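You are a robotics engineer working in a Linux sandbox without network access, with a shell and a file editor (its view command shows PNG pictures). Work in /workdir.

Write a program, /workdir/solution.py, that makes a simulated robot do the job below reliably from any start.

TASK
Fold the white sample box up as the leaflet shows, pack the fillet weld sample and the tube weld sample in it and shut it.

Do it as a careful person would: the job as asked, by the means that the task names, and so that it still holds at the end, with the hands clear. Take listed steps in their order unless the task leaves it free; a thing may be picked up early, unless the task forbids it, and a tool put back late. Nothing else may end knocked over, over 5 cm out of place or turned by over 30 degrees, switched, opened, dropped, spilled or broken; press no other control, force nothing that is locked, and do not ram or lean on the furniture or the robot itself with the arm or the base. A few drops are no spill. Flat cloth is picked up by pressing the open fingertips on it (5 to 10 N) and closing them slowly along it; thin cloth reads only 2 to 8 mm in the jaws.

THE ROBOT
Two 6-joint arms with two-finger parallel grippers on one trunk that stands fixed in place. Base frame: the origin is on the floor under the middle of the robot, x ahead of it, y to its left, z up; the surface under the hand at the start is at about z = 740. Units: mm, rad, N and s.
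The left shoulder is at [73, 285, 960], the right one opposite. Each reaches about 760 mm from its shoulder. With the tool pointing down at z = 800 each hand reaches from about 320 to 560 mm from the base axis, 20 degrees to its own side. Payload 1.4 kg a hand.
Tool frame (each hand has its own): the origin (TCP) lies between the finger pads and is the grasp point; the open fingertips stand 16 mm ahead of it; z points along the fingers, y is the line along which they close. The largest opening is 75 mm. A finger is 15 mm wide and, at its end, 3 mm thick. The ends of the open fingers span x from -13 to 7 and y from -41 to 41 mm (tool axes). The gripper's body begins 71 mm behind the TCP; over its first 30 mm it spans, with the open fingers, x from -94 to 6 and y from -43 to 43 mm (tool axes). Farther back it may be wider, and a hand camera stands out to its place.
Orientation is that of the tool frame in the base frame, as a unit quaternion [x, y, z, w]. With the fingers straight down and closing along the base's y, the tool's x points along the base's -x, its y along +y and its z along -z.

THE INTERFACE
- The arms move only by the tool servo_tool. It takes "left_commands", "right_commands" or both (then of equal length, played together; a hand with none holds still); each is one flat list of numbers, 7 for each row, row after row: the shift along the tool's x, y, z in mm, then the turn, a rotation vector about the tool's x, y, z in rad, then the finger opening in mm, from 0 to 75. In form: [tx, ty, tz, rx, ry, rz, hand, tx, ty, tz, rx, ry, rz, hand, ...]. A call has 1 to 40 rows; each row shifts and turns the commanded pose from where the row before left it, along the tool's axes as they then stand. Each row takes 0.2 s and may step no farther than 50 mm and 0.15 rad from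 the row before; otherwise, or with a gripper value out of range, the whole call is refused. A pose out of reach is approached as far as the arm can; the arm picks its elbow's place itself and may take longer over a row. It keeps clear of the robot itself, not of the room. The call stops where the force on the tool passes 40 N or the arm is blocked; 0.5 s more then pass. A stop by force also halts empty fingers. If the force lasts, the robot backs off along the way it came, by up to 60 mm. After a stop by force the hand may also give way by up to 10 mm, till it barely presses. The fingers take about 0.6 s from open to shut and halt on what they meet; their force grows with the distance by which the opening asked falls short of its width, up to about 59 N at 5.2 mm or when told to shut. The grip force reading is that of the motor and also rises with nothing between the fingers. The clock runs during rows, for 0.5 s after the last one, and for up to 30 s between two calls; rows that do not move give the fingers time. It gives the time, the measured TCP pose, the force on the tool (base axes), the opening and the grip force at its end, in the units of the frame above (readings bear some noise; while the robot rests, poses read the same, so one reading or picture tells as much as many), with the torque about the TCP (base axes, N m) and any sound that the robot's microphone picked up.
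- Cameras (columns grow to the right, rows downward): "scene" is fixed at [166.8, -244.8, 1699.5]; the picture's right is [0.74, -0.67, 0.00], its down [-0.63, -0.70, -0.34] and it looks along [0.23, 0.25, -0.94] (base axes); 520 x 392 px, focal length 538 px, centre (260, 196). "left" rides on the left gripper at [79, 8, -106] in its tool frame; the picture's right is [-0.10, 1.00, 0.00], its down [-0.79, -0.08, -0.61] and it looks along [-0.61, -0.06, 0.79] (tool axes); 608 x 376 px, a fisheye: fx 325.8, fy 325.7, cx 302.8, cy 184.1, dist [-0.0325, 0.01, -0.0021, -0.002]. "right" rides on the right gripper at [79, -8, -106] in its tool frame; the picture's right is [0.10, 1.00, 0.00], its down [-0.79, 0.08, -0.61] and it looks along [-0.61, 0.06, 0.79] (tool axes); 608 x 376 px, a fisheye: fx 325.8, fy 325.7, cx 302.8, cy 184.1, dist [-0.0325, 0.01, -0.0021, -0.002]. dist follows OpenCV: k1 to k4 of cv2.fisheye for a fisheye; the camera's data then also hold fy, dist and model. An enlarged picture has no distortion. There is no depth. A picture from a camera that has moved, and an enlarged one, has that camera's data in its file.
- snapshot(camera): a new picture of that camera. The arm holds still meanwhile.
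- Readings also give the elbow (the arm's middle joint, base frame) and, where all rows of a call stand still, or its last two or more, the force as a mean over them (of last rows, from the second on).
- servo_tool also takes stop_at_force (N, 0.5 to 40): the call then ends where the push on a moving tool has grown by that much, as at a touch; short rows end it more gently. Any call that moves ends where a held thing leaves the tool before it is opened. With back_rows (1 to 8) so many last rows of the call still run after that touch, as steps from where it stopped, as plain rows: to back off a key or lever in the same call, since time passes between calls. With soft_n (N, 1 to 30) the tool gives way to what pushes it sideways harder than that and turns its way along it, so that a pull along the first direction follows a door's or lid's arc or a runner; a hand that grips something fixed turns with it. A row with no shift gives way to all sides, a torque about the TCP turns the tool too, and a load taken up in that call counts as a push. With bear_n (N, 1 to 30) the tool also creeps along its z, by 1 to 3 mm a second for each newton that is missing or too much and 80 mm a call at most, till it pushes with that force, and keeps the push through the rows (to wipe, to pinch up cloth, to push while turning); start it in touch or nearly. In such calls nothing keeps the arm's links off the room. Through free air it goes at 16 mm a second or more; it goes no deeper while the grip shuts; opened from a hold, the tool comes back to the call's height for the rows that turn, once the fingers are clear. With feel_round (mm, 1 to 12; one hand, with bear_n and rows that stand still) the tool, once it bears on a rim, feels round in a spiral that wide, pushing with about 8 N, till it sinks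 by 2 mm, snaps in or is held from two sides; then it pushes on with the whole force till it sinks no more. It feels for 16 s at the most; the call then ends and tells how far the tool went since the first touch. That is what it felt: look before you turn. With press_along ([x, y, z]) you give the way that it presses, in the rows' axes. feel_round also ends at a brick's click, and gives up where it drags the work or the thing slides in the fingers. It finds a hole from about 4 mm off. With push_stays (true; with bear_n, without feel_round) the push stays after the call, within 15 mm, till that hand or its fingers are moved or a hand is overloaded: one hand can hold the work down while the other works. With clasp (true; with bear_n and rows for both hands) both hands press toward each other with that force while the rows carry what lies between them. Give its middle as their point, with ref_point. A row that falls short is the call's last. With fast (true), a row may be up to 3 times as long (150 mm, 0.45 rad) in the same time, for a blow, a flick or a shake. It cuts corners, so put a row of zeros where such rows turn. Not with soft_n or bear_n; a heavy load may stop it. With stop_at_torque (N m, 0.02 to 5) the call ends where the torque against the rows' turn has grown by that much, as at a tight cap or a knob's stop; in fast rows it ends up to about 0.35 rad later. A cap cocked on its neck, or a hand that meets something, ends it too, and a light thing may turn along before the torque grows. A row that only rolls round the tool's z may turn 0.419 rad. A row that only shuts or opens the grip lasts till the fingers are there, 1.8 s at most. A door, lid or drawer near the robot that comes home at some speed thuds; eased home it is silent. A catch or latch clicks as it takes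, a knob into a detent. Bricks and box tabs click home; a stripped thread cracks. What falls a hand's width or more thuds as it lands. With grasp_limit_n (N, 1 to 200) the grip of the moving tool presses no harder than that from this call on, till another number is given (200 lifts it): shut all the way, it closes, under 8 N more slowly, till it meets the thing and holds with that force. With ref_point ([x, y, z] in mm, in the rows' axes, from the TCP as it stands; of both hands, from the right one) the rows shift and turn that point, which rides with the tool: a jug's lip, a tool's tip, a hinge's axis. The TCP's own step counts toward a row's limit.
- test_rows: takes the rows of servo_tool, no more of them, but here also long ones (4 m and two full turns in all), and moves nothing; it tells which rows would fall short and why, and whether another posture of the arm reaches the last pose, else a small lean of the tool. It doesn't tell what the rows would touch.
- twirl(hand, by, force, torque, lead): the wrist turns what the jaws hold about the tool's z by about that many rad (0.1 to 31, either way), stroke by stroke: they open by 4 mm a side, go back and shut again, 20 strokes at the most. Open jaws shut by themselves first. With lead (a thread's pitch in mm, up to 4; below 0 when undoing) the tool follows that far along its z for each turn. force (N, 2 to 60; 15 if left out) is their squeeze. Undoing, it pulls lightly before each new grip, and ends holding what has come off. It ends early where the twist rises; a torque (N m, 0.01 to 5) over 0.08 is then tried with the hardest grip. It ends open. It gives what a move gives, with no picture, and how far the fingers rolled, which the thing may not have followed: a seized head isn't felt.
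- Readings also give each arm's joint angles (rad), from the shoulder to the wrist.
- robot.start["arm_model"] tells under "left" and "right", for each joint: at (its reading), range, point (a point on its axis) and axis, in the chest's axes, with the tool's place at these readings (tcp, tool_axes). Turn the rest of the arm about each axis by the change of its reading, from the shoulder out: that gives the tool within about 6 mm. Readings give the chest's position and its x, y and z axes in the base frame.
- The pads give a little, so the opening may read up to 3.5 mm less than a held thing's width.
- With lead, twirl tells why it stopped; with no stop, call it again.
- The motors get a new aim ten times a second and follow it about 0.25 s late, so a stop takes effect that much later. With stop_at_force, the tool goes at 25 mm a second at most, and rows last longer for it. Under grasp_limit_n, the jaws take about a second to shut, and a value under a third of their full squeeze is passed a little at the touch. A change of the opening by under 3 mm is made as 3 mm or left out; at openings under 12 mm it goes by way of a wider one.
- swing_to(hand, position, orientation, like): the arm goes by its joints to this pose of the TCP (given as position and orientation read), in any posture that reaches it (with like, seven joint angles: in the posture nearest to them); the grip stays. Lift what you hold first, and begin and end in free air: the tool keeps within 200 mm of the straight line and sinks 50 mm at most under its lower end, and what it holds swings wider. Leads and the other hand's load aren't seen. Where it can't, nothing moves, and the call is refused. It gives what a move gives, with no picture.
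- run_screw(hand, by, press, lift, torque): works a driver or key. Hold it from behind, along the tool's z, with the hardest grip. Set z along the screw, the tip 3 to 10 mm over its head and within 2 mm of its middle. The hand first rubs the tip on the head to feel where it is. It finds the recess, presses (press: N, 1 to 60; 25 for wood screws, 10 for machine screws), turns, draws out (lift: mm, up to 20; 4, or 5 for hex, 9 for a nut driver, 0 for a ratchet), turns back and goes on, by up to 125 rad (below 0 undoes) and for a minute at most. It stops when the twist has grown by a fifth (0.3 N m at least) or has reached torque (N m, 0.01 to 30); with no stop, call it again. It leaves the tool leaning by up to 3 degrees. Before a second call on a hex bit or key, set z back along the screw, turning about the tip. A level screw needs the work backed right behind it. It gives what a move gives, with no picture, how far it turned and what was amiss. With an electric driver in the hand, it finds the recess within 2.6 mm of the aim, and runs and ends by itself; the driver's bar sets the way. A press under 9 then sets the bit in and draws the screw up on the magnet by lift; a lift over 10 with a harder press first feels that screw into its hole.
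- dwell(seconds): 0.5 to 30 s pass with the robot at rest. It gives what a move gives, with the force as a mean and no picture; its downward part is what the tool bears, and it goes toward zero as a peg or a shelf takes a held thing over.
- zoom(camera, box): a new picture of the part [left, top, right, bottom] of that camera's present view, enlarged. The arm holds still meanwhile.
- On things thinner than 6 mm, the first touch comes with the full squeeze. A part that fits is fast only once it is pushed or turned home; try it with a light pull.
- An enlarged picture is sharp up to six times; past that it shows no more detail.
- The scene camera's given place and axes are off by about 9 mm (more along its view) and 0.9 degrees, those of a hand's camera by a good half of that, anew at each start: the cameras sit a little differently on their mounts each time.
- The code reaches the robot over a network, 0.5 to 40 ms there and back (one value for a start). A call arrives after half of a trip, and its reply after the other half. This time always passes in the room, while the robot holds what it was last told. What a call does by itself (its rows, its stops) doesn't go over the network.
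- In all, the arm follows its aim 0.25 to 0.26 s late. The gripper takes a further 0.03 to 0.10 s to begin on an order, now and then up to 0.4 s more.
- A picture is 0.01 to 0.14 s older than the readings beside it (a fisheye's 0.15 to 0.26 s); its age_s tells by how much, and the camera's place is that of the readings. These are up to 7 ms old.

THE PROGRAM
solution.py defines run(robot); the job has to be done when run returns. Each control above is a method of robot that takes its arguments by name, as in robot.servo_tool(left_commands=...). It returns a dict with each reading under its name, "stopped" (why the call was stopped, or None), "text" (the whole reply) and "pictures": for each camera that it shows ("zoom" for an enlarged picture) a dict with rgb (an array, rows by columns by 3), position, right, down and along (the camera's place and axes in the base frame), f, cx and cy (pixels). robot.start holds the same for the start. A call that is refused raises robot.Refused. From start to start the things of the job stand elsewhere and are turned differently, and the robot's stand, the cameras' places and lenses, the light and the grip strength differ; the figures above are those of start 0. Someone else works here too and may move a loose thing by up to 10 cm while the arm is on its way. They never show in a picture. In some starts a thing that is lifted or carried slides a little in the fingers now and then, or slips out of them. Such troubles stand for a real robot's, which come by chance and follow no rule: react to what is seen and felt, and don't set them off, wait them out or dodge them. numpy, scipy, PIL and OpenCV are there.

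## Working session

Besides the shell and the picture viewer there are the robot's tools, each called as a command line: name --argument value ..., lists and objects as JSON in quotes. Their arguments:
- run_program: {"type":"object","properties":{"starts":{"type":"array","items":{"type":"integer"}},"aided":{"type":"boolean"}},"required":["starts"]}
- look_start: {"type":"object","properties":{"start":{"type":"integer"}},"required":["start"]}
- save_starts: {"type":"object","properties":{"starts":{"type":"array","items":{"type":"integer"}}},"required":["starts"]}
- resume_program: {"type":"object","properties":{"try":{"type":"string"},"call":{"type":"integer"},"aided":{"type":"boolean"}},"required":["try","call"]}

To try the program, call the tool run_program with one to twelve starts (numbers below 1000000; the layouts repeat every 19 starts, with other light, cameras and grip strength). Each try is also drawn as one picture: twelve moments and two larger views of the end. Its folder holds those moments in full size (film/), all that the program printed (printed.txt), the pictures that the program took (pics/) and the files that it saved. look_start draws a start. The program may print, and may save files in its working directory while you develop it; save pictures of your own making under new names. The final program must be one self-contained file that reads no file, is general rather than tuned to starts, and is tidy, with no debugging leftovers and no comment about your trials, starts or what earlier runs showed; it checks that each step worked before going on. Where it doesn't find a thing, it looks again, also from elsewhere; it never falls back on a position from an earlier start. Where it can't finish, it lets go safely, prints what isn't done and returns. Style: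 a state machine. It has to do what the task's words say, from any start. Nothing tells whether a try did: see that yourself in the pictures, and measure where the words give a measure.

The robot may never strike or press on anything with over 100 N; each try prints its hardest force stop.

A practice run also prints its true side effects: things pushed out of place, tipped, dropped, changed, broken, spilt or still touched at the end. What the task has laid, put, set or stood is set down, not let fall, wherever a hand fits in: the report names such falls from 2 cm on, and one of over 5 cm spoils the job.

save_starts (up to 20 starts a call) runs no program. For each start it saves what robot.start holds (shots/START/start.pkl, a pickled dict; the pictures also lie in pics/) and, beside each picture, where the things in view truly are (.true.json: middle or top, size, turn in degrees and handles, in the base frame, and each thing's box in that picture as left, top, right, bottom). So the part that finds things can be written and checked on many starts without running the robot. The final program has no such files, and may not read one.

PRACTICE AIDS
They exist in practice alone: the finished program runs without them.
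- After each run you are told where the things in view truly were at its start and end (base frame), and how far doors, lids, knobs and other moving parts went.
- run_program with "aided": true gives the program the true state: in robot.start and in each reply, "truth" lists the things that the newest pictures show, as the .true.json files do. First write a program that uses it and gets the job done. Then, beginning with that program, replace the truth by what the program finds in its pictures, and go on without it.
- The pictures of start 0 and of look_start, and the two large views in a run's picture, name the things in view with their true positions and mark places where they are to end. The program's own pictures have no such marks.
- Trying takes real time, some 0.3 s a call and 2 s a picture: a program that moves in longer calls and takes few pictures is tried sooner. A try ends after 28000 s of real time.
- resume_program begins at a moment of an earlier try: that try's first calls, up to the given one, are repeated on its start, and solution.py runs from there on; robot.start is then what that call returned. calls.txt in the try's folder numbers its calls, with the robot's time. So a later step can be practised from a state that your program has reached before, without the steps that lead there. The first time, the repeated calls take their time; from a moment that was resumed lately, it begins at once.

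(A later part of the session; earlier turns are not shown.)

```bash
cd /workdir && wc -l src/*.py
```

```text
   129 src/a_base.py
   188 src/b_rig.py
    88 src/c_model.py
   235 src/d_fit.py
   169 src/dev.py
   113 src/e_table.py
   368 src/e_world.py
   121 src/f_plan.py
   550 src/g_crew.py
   282 src/h_strokes.py
   106 src/i_pack.py
    85 src/j_steps.py
   182 src/k_task.py
     7 src/l_run.py
  2623 total
```

```bash
cd /workdir && cat src/h_strokes.py
```

```text
CREASE_MOMENT, EAR_MOMENT = 200.0, 75.0  # N mm


def grips(out, leans=((0, 0.0),), slants=((0, 0.0),)):
    """Hands and orientations that close along out: hand, R, the finger on that side, cost.

    With a lean the fingertips lead against out; with a slant they lead sideways."""
    across = cross(out, UP)
    for hand in HANDS:
        for finger in (1, -1):
            for lean, lean_cost in leans:
                for slant, slant_cost in slants:
                    yield hand, about(across, -lean) @ about(out, slant) @ aim(-UP, finger * out), finger, lean_cost + slant_cost


def both_ways(*pairs):
    return [(0, 0.0)] + [(s * value, cost) for value, cost in pairs for s in (1, -1)]


class Flap:
    """Panels that turn about a crease on the table and are bent as far as top.

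    Places to take their edge are (along the crease, from the crease to the edge, cost); spots to hold the box are (x, y, cost).
    Where other card is in the flap's way, these forces press it down at the top."""

    def __init__(self, crease, top, places, spots, forces=()):
        point, axis = PANELS[crease][1:3]
        self.crease, self.top, self.places, self.spots, self.forces = crease, top, places, spots, forces
        self.hinge, self.axis = np.array([*point, CARD / 2]), np.array([*axis, 0.0])
        self.out = cross(UP, self.axis)
        self.panels = [name for name in NAMES if moved_by(crease, name)]

    def turned(self, angle, outward, upward):
        return about(self.axis, angle) @ (outward * self.out + upward * UP)

    def place(self, along, angle, radius, above=0.0):
        return self.hinge + along * np.abs(self.axis) + self.turned(angle, radius, above)

    def job(self, strokes):
        return Job(strokes, pressing(self.spots), self.panels, [{self.crease: angle} for angle in np.arange(self.top, 0, -25)])

    def lift_job(self, opening=32.0):
        """Gets one finger under the flat edge and takes the flap round.

        One corner of the pad lifts the cut edge a little by friction while the finger rocks, so that its other corner
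        stays low and can be turned in under the card."""
        strokes = []
        across = cross(self.out, UP)
        for (hand, upright, finger, _), rock, (along, length, cost) in itertools.product(grips(self.out), (1, -1), self.places):
            def way(angle, radius, above, push, pace, yaw=10, lean=10, slant=0):
                R = about(UP, -rock * yaw) @ about(across, -lean) @ about(self.out, -rock * slant) @ upright
                place = self.place(along, angle, radius, above - CARD / 2) - rock * 4 * R @ upright.T @ across
                return Way(finger_at(place, R, opening, finger), opening, push, pace)

            def flat(reach, height, inward=0.0, upward=0.0, pace=4.0, **turn):
                return way(0, length + reach, height, self.turned(0, -inward, upward), pace, **turn)

            first, firm = CREASE_MOMENT / length * min(1.0, 7 / length / math.radians(12)), max(4.5, 1.65 * CREASE_MOMENT / length)
            near = [flat(6, 45, slant=10), flat(4.5, 7, pace=15, slant=4)]
            edge = [flat(4.5, 0, 0, -1), flat(-1, 0, 3, -0.7)]
            walk = [flat(-1, 0, 2.5, -2.5), flat(-2, 0, firm, -2), flat(-2, 3, firm, 0, slant=10), flat(-2, 6, firm, first, slant=21),
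                    flat(-2, 6, firm, first, slant=21, yaw=-3)]
            up, press, back = self.carry(length, math.degrees(17 / length), lambda *stop: way(*stop, yaw=-2, lean=11, slant=21))
            strokes.append(Stroke(hand, cost, near, edge, walk + up[:1], up[1:4], up[4:], press, back))
        return self.job(strokes)

    def push_job(self, start, opening=32.0):
        """Gets one finger behind a flap that stands off the table and takes it round."""
        strokes = []
        for (hand, R, finger, tilt_cost), (along, length, cost) in itertools.product(
                grips(self.out, ((11, 0.0), (22, 0.5)), both_ways((20, 0.5))), self.places):
            def way(angle, radius, above, push, pace):
                return Way(finger_at(self.place(along, angle, radius, above - CARD / 2), R, opening, finger), opening, push, pace)

            up, press, back = self.carry(length, start, way)
            behind = [Way(pose(p=12 * self.out + rise * UP) @ up[0].T, opening, pace=12) for rise in (50, 0)]
            strokes.append(Stroke(hand, cost + tilt_cost, behind, up[:2], up[2:], press, back))
        return self.job(strokes)

    def carry(self, length, start, way):
        """The stops that take the flap up from an angle with a finger behind it, those that press it, and those that ease it back.

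        The edge sticks to the pad at first, so the finger follows its arc till the flap is steep."""
        def stop(angle, strength, pace, force=0.0):
            radius, under = length - np.interp(angle, (65, 115), (2, 12)), np.interp(angle, (65, 115), (4, 0))
            turn, squeeze = CREASE_MOMENT / radius, np.interp(angle, (15, 65), (max(3.2, 1.3 * CREASE_MOMENT / length), 0))
            push = strength * self.turned(angle, -squeeze, turn) + self.turned(170, 0, force)
            return way(angle, radius - under * math.sin(math.radians(angle)), -under * math.cos(math.radians(angle)), push, pace)

        top, back = self.top, rest_after(self.top) - 16
        angles = np.union1d(np.arange(start, min(top, 127), 14), np.linspace(min(top, 133), top, 3))
        up = [stop(a, 1.0, 5 if a < 50 else 8, 0.3 * max(0, a - 133) * bool(self.forces)) for a in angles]
        down = [stop(a, 0.6 * (a - back) / (top - back), 14) for a in np.linspace(top, back, 5)[1:]]
        clear = way(back, length + 8, 0, NO_PUSH, 14)
        return up, [stop(top, 0.0, 4, force) for force in self.forces], down + [clear, Way(pose(p=35 * UP) @ clear.T, clear.opening)]

    def nudge_job(self, start):
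        """Shut fingers push the standing wall in from outside, so that it rests as upright as its crease lets it."""
        strokes = []
        for hand, R, cost, along in ((h, R, c, a) for h in HANDS for R, c in zip(HOLD_TURNS, HOLD_COSTS) if c < 1 for a in (0,)):
            def way(angle, gap, force=0.0, rise=0.0, pace=6.0):
                T = against(self.place(along, angle, 44, -CARD / 2), self.turned(angle, 0, -1), R, 0.0, 0, gap)
                return Way(pose(p=rise * UP) @ T, 0.0, -force * self.out, pace)

            ways = [way(start, 14, rise=45), way(start, 14, pace=14), way(91, 0, 1.5), way(91, 0, 3), way(91, 0, 3), way(85, 10),
                    way(85, 12, rise=45, pace=14)]
            strokes.append(Stroke(hand, cost, ways))
        return Job(strokes, pressing([(x, y, 0.0) for x in (-30, 30) for y in (-40, 0, 40, 180)]), self.panels)


def rest_after(angle):
    """Where a crease comes to rest after it was bent this far."""
    return max(0.57 * (angle - 12), 0.0)


class Ear:
    """An ear on a standing side wall, and finger poses about its crease."""

    def __init__(self, end, side):
        self.name, self.wall = f'{end} ear{side}', 'side' + side
        self.out = np.array([1.0 if side == '+' else -1.0, 0.0, 0.0])
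        self.along = np.array([0.0, 1.0 if end == 'back' else -1.0, 0.0])
        self.sign = dot(cross(self.out, self.along), UP)

    def job(self, strokes, *touched):
        spots = [(x, y, abs(y) / 120) for x in (-30, 30) for y in (-170, -50, 0, 50, 180)]
        return Job(strokes, pressing(spots), [self.name, *touched], [{self.name: a} for a in (45, 90, 135)])

    def turn_job(self, wall, start, tops=(140, 120, 100)):
        """The fingers take the ear loosely between them and turn with it."""
        strokes = []
        for hand, finger, (slant, slant_cost), top in itertools.product(HANDS, (1, -1), both_ways((14, 0.5), (28, 2.0)), tops):
            def way(wall, angle, opening=7.0, strength=0.0, height=36.0, pace=8.0):
                T = panel_poses({self.wall: wall, self.name: angle})[self.name]
                place = (76.5 + height) * self.out + (78.2 + 44) * self.along
                R = about(UP, slant) @ aim(-self.out, finger * UP)
                return Way(T @ finger_at(place, R), opening, T[:3, 2] * strength * EAR_MOMENT / 44, pace)

            back = rest_after(top)
            ways = [way(wall, start, 34, height=80), way(wall, start, 34, pace=12), way(87, start, pace=6)]
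            ways += [way(88, a, strength=0.7) for a in np.linspace(start + 12, top, 2 + int((top - start) / 22))]
            ways += [way(88, a, strength=0.3, pace=12) for a in np.linspace(top, back, 4)[1:3]]
            ways += [way(87, back, pace=12), way(87, back, 24), way(87, back, 24, height=80, pace=14)]
            strokes.append(Stroke(hand, slant_cost + (max(tops) - top) / 12, ways))
        return self.job(strokes)

    def squash_job(self, start):
        """One finger goes round behind the half-turned ear and pinches it flat on its wall, so that it springs back square."""
        strokes = []
        for hand, R, finger, cost in grips(-self.out, slants=both_ways((12, 0.5), (24, 2.0))):
            def way(angle, gap=0.0, force=0.0, rise=0.0, pace=8.0):
                T = panel_poses({self.wall: 90, self.name: angle})[self.name]
                place = apply(T, (76.5 + 33) * self.out + (78.2 + 35) * self.along - CARD / 2 * UP)
                pad = apply(against(place, -T[:3, 2], R, 0.0, finger, gap), TIP)
                opening = np.interp(angle, (100, 115, 150), (99, 92, 82)) - pad @ self.out
                push = force * T[:3, 2] * (1 if angle < 90 else np.abs(self.along))
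                return Way(finger_at(pad + rise * UP, R, opening, finger), opening, push, pace)

            flat = finger_at(74.5 * self.out + 42 * self.along + 34 * UP, R)
            arc = [way(a, force=np.interp(a, (start, 130), (0.3, 1.5))) for a in np.linspace(start, 145, 6)]
            leave = [way(a, gap, pace=10) for a, gap in ((150, 0), (125, 0), (100, 3), (84, 13))] + [way(84, 13, rise=50, pace=10)]
            strokes.append(Stroke(hand, cost, [way(start, 12, rise=50), way(start, 12, pace=12)] + arc[:-1], arc[-1:],
                                  [Way(flat, 6.5, pace=4)] + [Way(flat, 6.5)] * 4 + leave))
        return self.job(strokes, self.wall)


EARS = [Ear(end, side) for end in ('back', 'front') for side in '+-']
SIDES = [Flap('side' + name, 158, [(0, 58.5, 0.5), (28, 58.5, 0), (-28, 58.5, 0), (55, 58.5, 1), (-55, 58.5, 1)],
              [(-s * x, y, abs(y) / 40) for x in (5, 35) for y in (-60, -30, 0, 30, 60)], (14, 18, 22, 26)) for name, s in (('+', 1), ('-', -1))]
FRONT = Flap('front', 80, [(0, 120.5, 0), (10, 120.5, 0.5), (-10, 120.5, 0.5)], [(x, y, 0.0) for x in (-25, 0, 25) for y in (-30, 10, 45)])
WINGS = [Flap('wing' + name, 166, [(233, 50.3, 0), (214, 50.3, 0.5), (252, 50.3, 0.5)],
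              [(-s * x, y, 0.0) for x in (15, 40) for y in (185, 215, 250, 280)]) for name, s in (('+', 1), ('-', -1))]
TUCK = Flap('flap', 130, [(0, 48.5, 0), (36, 48.5, 0.3), (-36, 48.5, 0.3)], [(x, y, 0.0) for x in (-35, 0, 35) for y in (180, 195)])
PALM = np.array([-98.0, 0.0, -63.0])


def roll_job(start, curl):
    """One finger takes the front wall up and its inner wall over the ears; the other backs the wall for the pinch.

    The hand is slanted so that its palm then bears on the roll and drives the tabs into their slots."""
    strokes = []
    for hand, R, finger, cost in grips(FRONT.out, both_ways((8, 3.0)), ((22, 0.0), (-22, 0.0))):
        if R[2, 0] < 0:
            continue
        along = 48 * np.sign(R[0, 0])

        def way(y, z, opening, push=NO_PUSH, pace=8.0):
            return Way(finger_at(np.array([along, y, z]), R, opening, -finger), opening, push, pace)

        def bent(wall, inner, force, opening=66.0, off=0.0, rise=0.0, pace=6.0):
            crease = FRONT.place(0, wall, 58.3)
            edge = crease + FRONT.turned(inner, 62, 0) - [0, 7, 9]
            face = crease + FRONT.turned(inner, np.interp(inner, (105, 190, 250), (51, 48, 36)), -1.5 - np.interp(inner, (180, 270), (0, 6.7)))
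            _, y, z = edge if inner < 105 else face - [0, 3 * (inner < 170), -4]
            return way(y - off, z + rise, opening or y + 84, [0, force[0], -force[1]], pace)

        def seated(force, opening):
            return Way(finger_at(np.array([along, -77.5, 21.5]), R), opening, -force * UP, 4, PALM)

        def pinched(opening, lean, force=0.0):
            return Way(finger_at(np.array([along, -75.0, 22.0]), about(LENGTHWISE, lean) @ R), opening, -force * UP, 4)

        over = [bent(start, start + curl, (0, 0), 66, 12, 50), bent(start, start + curl, (0, 0), 66, 12, pace=14)]
        over += [bent(a, a + curl + (a - start) / 4, (a / 55, 0)) for a in np.linspace(start, 85, 6)]
        over += [bent(92, *stop) for stop in ((115, (3, 1)), (135, (2.5, 2.5)), (155, (1.5, 3.3)), (175, (0.3, 3.8))) if stop[0] > 100 + curl]
        down = [bent(90, *stop) for stop in ((192, (0, 4)), (205, (1, 4), 0), (220, (2, 3.5), 0), (235, (2.5, 3), 0), (250, (2.5, 2), 0))]
        seat = [seated(force, opening) for force, opening in ((10, 0), (19, 0), (26, 0), (26, 14))]
        rock = [pinched(22, -2, 3), pinched(0, -2), pinched(0, 13)]
        strokes.append(Stroke(hand, cost, over, down, rock, seat, [seated(0, 13), way(-50, 28, 60.0), way(-50, 100, 66.0, pace=16)]))
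    return Job(strokes, pressing([(x, y, 0.0) for x in (-35, 0, 35) for y in (15, 35, 52)]), ROLL + ['side+', 'side-'],
               [{'front': 90, 'top': a, 'inner': 0} for a in (0, 45, 90, 135)])


LID_PANELS = ['back', 'lid', 'wing+', 'wing-', 'flap']
RIM = 62.0
RIM_PUSH = np.array([0.0, 3.0, -14.0])


def on_lid(total, reach, above=0.0):
    """A point that rides on the lid, which has turned this far in all: first with the back wall, then on its own."""
    T = panel_poses({'back': min(total, 90), 'lid': max(total - 90, 0)})['lid']
    return apply(T, [0, 139.8 + reach, above]), T[:3, :3]


def lid_job(strokes, sweep):
    rim = pressing([(x, -78.5, abs(x) / 30) for x in (0, 25, -25)], RIM_PUSH, RIM, HOLD_TURNS[:, 1, 2] > 0.45)
    return Job(strokes, rim, LID_PANELS, sweep)


def raise_job(top=50.0):
    """Shut fingertips take the lid's far end up by friction, so far that it stays off the table."""
    strokes = []
    for hand, R, _, cost in grips(CROSSWISE, ((40, 0.0), (30, 0.5)), both_ways((8, 1.5))):
        def way(total, reach, above=0.0, inward=0.0, upward=0.0, pace=6.0):
            place, axes = on_lid(total, reach, above)
            return Way(finger_at(place, R), 0.0, axes @ [0, -inward, upward], pace)

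        near = [way(0, 198, 70), way(0, 190, 14, pace=15), way(0, 167, 8, pace=8)]
        edge = [way(0, 164, 0, 0, -1), way(0, 156, 0, 2.8, -0.7)]
        walk = [way(0, 156, 0, 3.8, -0.5), way(2, 156, 0, 3.8, 0.5), way(5, 156, 0, 3.4, 1.0)]
        up = [way(a, 156, 0, 3.0, 1.0, 10) for a in np.linspace(12, top, 4)]
        back = [way(top - 14, 156, 0, 1.5, 0, 12), way(top - 28, 156, pace=12), way(top - 30, 180, pace=12), way(top - 18, 195, pace=20)]
        strokes.append(Stroke(hand, cost, near, edge, walk, [], up, [], back))
    return lid_job(strokes, [{'back': top}])


def lid_corner(angles):
    return apply(panel_poses(angles)['lid'], [0, 293, 0])


def close_job(back, lid):
    """Shut fingers get behind the raised lid, take it up by its far edge and push it over the box."""
    strokes = []
    corner = lid_corner({'back': back, 'lid': lid})
    start = math.degrees(math.atan2(corner[2], corner[1] - 81.5))
    for hand, R, finger, cost in grips(CROSSWISE, ((45, 0.0), (35, 0.5)), both_ways((14, 0.5), (28, 2.0))):
        def under(total, inward, upward, off=(0, 0, 0), pace=12.0):
            place, axes = on_lid(total, 153.2)
            return Way(finger_at(place + off + R @ [0, 9 * finger, 20], R), 0.0, axes @ [0, -inward, upward], pace)

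        def behind(total, reach, force, pace=12.0):
            place, axes = on_lid(total, reach, -4.5)
            return Way(finger_at(place, R), 0.0, force * axes[:, 2], pace)

        up = [under(start, 0, 0, (0, 48, 50)), under(start, 0, 0, (0, 30, -2), 16), under(start, 0, 0, (0, 18, -4), 6), under(start, 0.8, 0.5, (0, 0, -4))]
        up += [under(a, np.interp(a, (15, 50), (0.8, 0)), 1.0) for a in np.linspace(start + 8, max(start + 12, 62), 4)]
        if back + lid > 60:
            face = panel_poses({'back': back, 'lid': lid})['lid']
            up = [Way(finger_at(apply(face, [0, 139.8 + reach, -off]), R), 0.0, pace=12) for reach, off in ((150, 45), (120, 20), (120, 4))]
        up += [behind(*stop) for stop in ((78, 128, 1.3), (95, 118, 1.6), (110, 112, 1.6), (125, 105, 1.6), (140, 100, 1.6)) if stop[0] > back + lid + 8]
        home = [behind(174, 104, 2.5, 6), behind(181, 108, 2.5, 3)]
        strokes.append(Stroke(hand, cost, up, [behind(a, 100, 1.8, 4) for a in (154, 158, 162, 167)], home,
                              [behind(176, 108, 0, 6), Way(pose(p=60 * UP) @ home[-1].T, 0.0)]))
    return lid_job(strokes, [{'back': 90, 'lid': a} for a in (30, 50)])


def tucking(hold, y, z, force=0.0, pace=6.0):
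    """The stop at which the hand that held the rim bears on an upright face above it."""
    place = np.array([apply(hold.T, TIP)[0], y, z])
    return Way(against(place, -CROSSWISE, hold.T[:3, :3], 0.0, 0), 0.0, force * CROSSWISE, pace)
```

```bash
cd /workdir && cat src/j_steps.py src/k_task.py src/l_run.py
```

```text
def play(crew, job):
    """Makes a stroke; every second phase of it is felt through stop by stop."""
    stroke = crew.prepare(job)
    for k, phase in enumerate(stroke.phases):
        crew.guide(stroke.hand, phase) if k % 2 else crew.perform(stroke.hand, phase)


def take_round(crew, hand, rise, up, press, back):
    crew.guide(hand, rise)
    crew.perform(hand, up)
    crew.press(hand, press)
    crew.perform(hand, back)


def push(crew, job):
    """Takes a flap round that stands off the table."""
    stroke = crew.prepare(job)
    crew.perform(stroke.hand, stroke.phases[0])
    take_round(crew, stroke.hand, *stroke.phases[1:])
    return True


def lift(crew, job):
    """Takes a flat flap up by its edge, in another way each time that the finger does not get under it; True if it did."""
    for _ in range(3):
        stroke = crew.prepare(job)
        hand, (near, edge, walk, *others) = stroke.hand, stroke.phases
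        crew.perform(hand, near)
        crew.rig.settle(hand)
        crew.perform(hand, edge[:1])
        crew.creep(hand, edge[1])
        for way in walk:
            crew.perform(hand, [way])
        if np.linalg.norm(crew.lack(hand, walk[-1])) < 14:
            take_round(crew, hand, *others)
            return True
        crew.perform(hand, [Way(pose(p=40 * UP) @ walk[-1].T, walk[-1].opening, pace=14)])
        stroke.cost += 3
    return False


def roll(crew, job):
    """Rolls the front wall over the ears and works it down till both tabs have clicked; False if it jams."""
    stroke = crew.prepare(job)
    hand, (over, down, rock, seat, leave), rig = stroke.hand, stroke.phases, crew.rig
    clicks = rig.clicks + 2
    crew.perform(hand, over)
    if any(crew.guide(hand, [way], most=8.0)[2] < -14 for way in down):
        crew.perform(hand, [over[-1], Way(pose(p=60 * UP) @ over[-1].T, over[-1].opening, pace=10)])
        return False
    for turn in range(9):
        crew.perform(hand, rock[:2], rest=3, grasp_limit_n=200)
        if rig.width[hand] > 12.5 and turn % 3 < 2:  # The tabs stand on the floor: the inner finger has to lift them along.
            crew.perform(hand, rock[2:], rest=5)
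            crew.perform(hand, [Way(way.T, rig.width[hand] + 4, pace=4) for way in rock[:0:-1]])
        else:
            for way in seat:
                if rig.clicks < clicks:
                    crew.perform(hand, [way], rest=3, grasp_limit_n=9)
        if rig.clicks >= clicks:
            break
    crew.perform(hand, leave, grasp_limit_n=200)
    return rig.clicks >= clicks


def shut(crew, job):
    """One hand brings the lid over; the other leaves the rim and keeps the flap bent in till its edge is inside the box."""
    stroke = crew.prepare(job)
    hand, (up, down, home, leave), hold = stroke.hand, stroke.phases, crew.hold
    crew.perform(hand, up)
    crew.hold = None
    crew.rig.move(hold.hand, Way(hold.anchor, 0.0))
    crew.perform(hold.hand, [tucking(hold, -78, 72, pace=4), tucking(hold, -108, 94, pace=10)])
    crew.guide(hand, down[:1], within=4)
    crew.perform(hold.hand, [tucking(hold, -80, 94, 1.0), tucking(hold, -66, 92, 2.5)])
    for way, (y, z) in zip(down[1:], ((-66, 81), (-66, 73), (-69, 72))):
        crew.together({hand: way, hold.hand: tucking(hold, y, z, 2.5, 4)})
    crew.perform(hold.hand, [tucking(hold, -95, 76), tucking(hold, -115, 120, pace=20)])
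    crew.guide(hand, home, within=3)
    crew.perform(hand, leave)
    crew.withdraw(hand)
    crew.withdraw(hold.hand)
    crew.worker = hold.hand


MOST_TRIES = {'survey': 6, 'inspect': 120, 'pack': 10}


class Task:
    """The state machine: each state is a method, and the next one follows from what was last seen."""

    def __init__(self, crew):
        self.crew, self.world, self.rig = crew, crew.world, crew.rig
        self.tries, self.locked = collections.Counter(), False

    def next_state(self):
        world = self.world
        if not world.found:
            return self.survey,
        if world.unclear:
            return self.inspect,
        if not self.locked:
            return self.next_fold()
        if len(world.packed) < len(KINDS):
            return (self.pack,) if world.loose else (self.survey,)
        return self.next_closing()

    def next_fold(self):
        angles = self.world.angles
        for side in SIDES:
            bare = max(angles[ear] for ear in side.panels[1:]) < 20
            if angles[side.crease] < (88 - 2 * self.tries[self.fold_side, side] if bare else 65):
                return self.fold_side, side
        for ear in EARS:
            if angles[ear.name] < 42:
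                return self.turn_ear, ear
            if angles[ear.name] < 86 - 2 * self.tries[self.squash_ear, ear]:
                return self.squash_ear, ear
        if angles['front'] < 15:
            return self.fold, FRONT
        for side in SIDES:
            if angles[side.crease] < 83 and self.tries[self.nudge, side] <= self.tries[self.roll_front,]:
                return self.nudge, side
        return self.roll_front,

    def next_closing(self):
        angles = self.world.angles
        turned = angles['back'] + angles['lid']
        if turned > 172:
            return None
        for flap, least in ((WINGS[0], 84), (WINGS[1], 84), (TUCK, 60)):
            if turned < 30 and angles[flap.crease] < least - 2 * self.tries[self.fold, flap]:
                return self.fold, flap
        return (self.raise_lid,) if turned < 30 and lid_corner(angles)[2] < 22 else (self.shut_lid,)

    def survey(self):
        """Looks the table over with the fixed camera and with both hands, and the box from near by."""
        crew, world = self.crew, self.world
        crew.release()
        if self.tries[self.survey,] > 1 and not world.found:
            world.nudged(60.0, 20.0)
        for hand in HANDS:
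            crew.withdraw(hand)
        self.glance('scene')
        for hand in HANDS:
            for T in LOOKOUTS[hand]:
                rows = crew.route(hand, T, 75.0)[1]
                if rows:
                    crew.follow(hand, rows)
                    self.glance(hand)
            if world.found:
                any(crew.looks(hand, here=False))
            self.glance('scene')
            crew.withdraw(hand)

    def glance(self, camera):
        self.world.look(camera)
        if self.world.found:
            self.world.spot(camera, survey=True)

    def inspect(self):
        self.crew.inspect(self.crew.worker)
        if self.world.loose:
            self.world.spot(self.crew.worker)

    def fold(self, flap):
        start = self.world.angles[flap.crease]
        if math.radians(start) * flap.places[0][1] < 12:
            done = lift(self.crew, flap.lift_job())
        else:
            done = push(self.crew, flap.push_job(start))
        self.world.expect(flap.crease, rest_after(flap.top) if done else start, 30.0)
        if flap is FRONT:
            for crease in ('top', 'inner'):
                self.world.bent(crease, 2.0)
        return done

    def fold_side(self, side):
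        if self.fold(side):
            for ear in side.panels[1:]:
                self.world.expect(ear, -25.0, 20.0)

    def nudge(self, side):
        play(self.crew, side.nudge_job(self.world.angles[side.crease]))
        self.world.bent(side.crease, 4.0)

    def turn_ear(self, ear):
        play(self.crew, ear.turn_job(self.world.angles[ear.wall], self.world.angles[ear.name]))
        self.world.expect(ear.name, 60.0, 30.0)
        self.world.bent(ear.wall, 3.0)

    def squash_ear(self, ear):
        play(self.crew, ear.squash_job(self.world.angles[ear.name]))
        self.world.expect(ear.name, 90.0, 30.0)
        self.world.bent(ear.wall, 3.0)

    def roll_front(self):
        world, angles = self.world, self.world.angles
        self.locked = roll(self.crew, roll_job(angles['front'], angles['top'] + angles['inner']))
        if self.locked:
            for crease, angle in zip(ROLL, (90.0, 88.0, 92.0, 90.0, 90.0)):
                world.expect(crease, angle, 1.0)
            world.fixed |= {*ROLL, 'side+', 'side-'}
        else:
            for crease, angle in zip(ROLL, (52.0, 45.0, 45.0)):
                world.expect(crease, angle, 30.0)
            world.fixed |= set(ROLL[3:])
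        for side in SIDES:
            world.bent(side.crease, 4.0)

    def pack(self):
        crew, world = self.crew, self.world
        crew.release()
        thing = min(world.loose[:len(KINDS) - len(world.packed)], key=lambda thing: KINDS.index(thing.kind))
        plan = plan_carry(crew, thing)
        if plan is None:
            raise Trouble(f'no hand can pack the {thing.kind.name}')
        hand, wide = plan.hand, PICK_OPENING
        crew.withdraw(OTHER[hand])
        crew.travel(hand, hovering(thing.T @ plan.pick, SIGHT_HEIGHT), wide)
        there, seen = self.rig.goal[hand], sight(crew, hand, thing)
        if seen and np.linalg.norm(Sample(thing.kind, seen.T).points() - thing.points(), axis=1).max() > 25:
            return
        world.loose = [other for other in world.loose if other.distance(seen or thing) > 1]
        if seen is None:
            return
        if self.rig.goal[hand] is not there:
            crew.travel(hand, hovering(seen.T @ plan.pick, SIGHT_HEIGHT), wide)
        if carry(crew, seen, plan):
            world.packed.append(plan.packed)
            seen = sight(crew, hand, plan.packed.moved(world.box))
            if seen and seen.distance(plan.packed.moved(world.box)) < 40:
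                world.packed[-1] = Sample(thing.kind, inv(world.box) @ seen.T)
        else:
            sight(crew, hand, seen)

    def raise_lid(self):
        lift(self.crew, raise_job())
        for crease in ('back', 'lid'):
            self.world.expect(crease, 5.0, 30.0)

    def shut_lid(self):
        world = self.world
        shut(self.crew, close_job(world.angles['back'], world.angles['lid']))
        world.fixed |= set(CREASES) - {'back', 'lid'}
        for crease in ('back', 'lid'):
            world.expect(crease, 90.0, 100.0)
        world.look('scene')

    def step(self, action, *things):
        action(*things)

    def run(self):
        """Goes from state to state; returns what kept it from finishing, or None."""
        mishap = None
        while state := self.next_state():
            self.tries[state] += 1
            if self.tries[state] > MOST_TRIES.get(state[0].__name__, 5):
                return f'{state[0].__name__.replace("_", " ")} failed' + f' ({mishap})' * bool(mishap)
            try:
                self.step(*state)
            except Trouble as trouble:
                mishap = trouble
                self.crew.back_off()
        return None


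def run(robot):
    crew = Crew(World(Rig(robot)))
    undone = Task(crew).run()
    crew.retire()
    print(f'Not done: {undone}.' if undone else 'The box is folded, packed and shut.')
```

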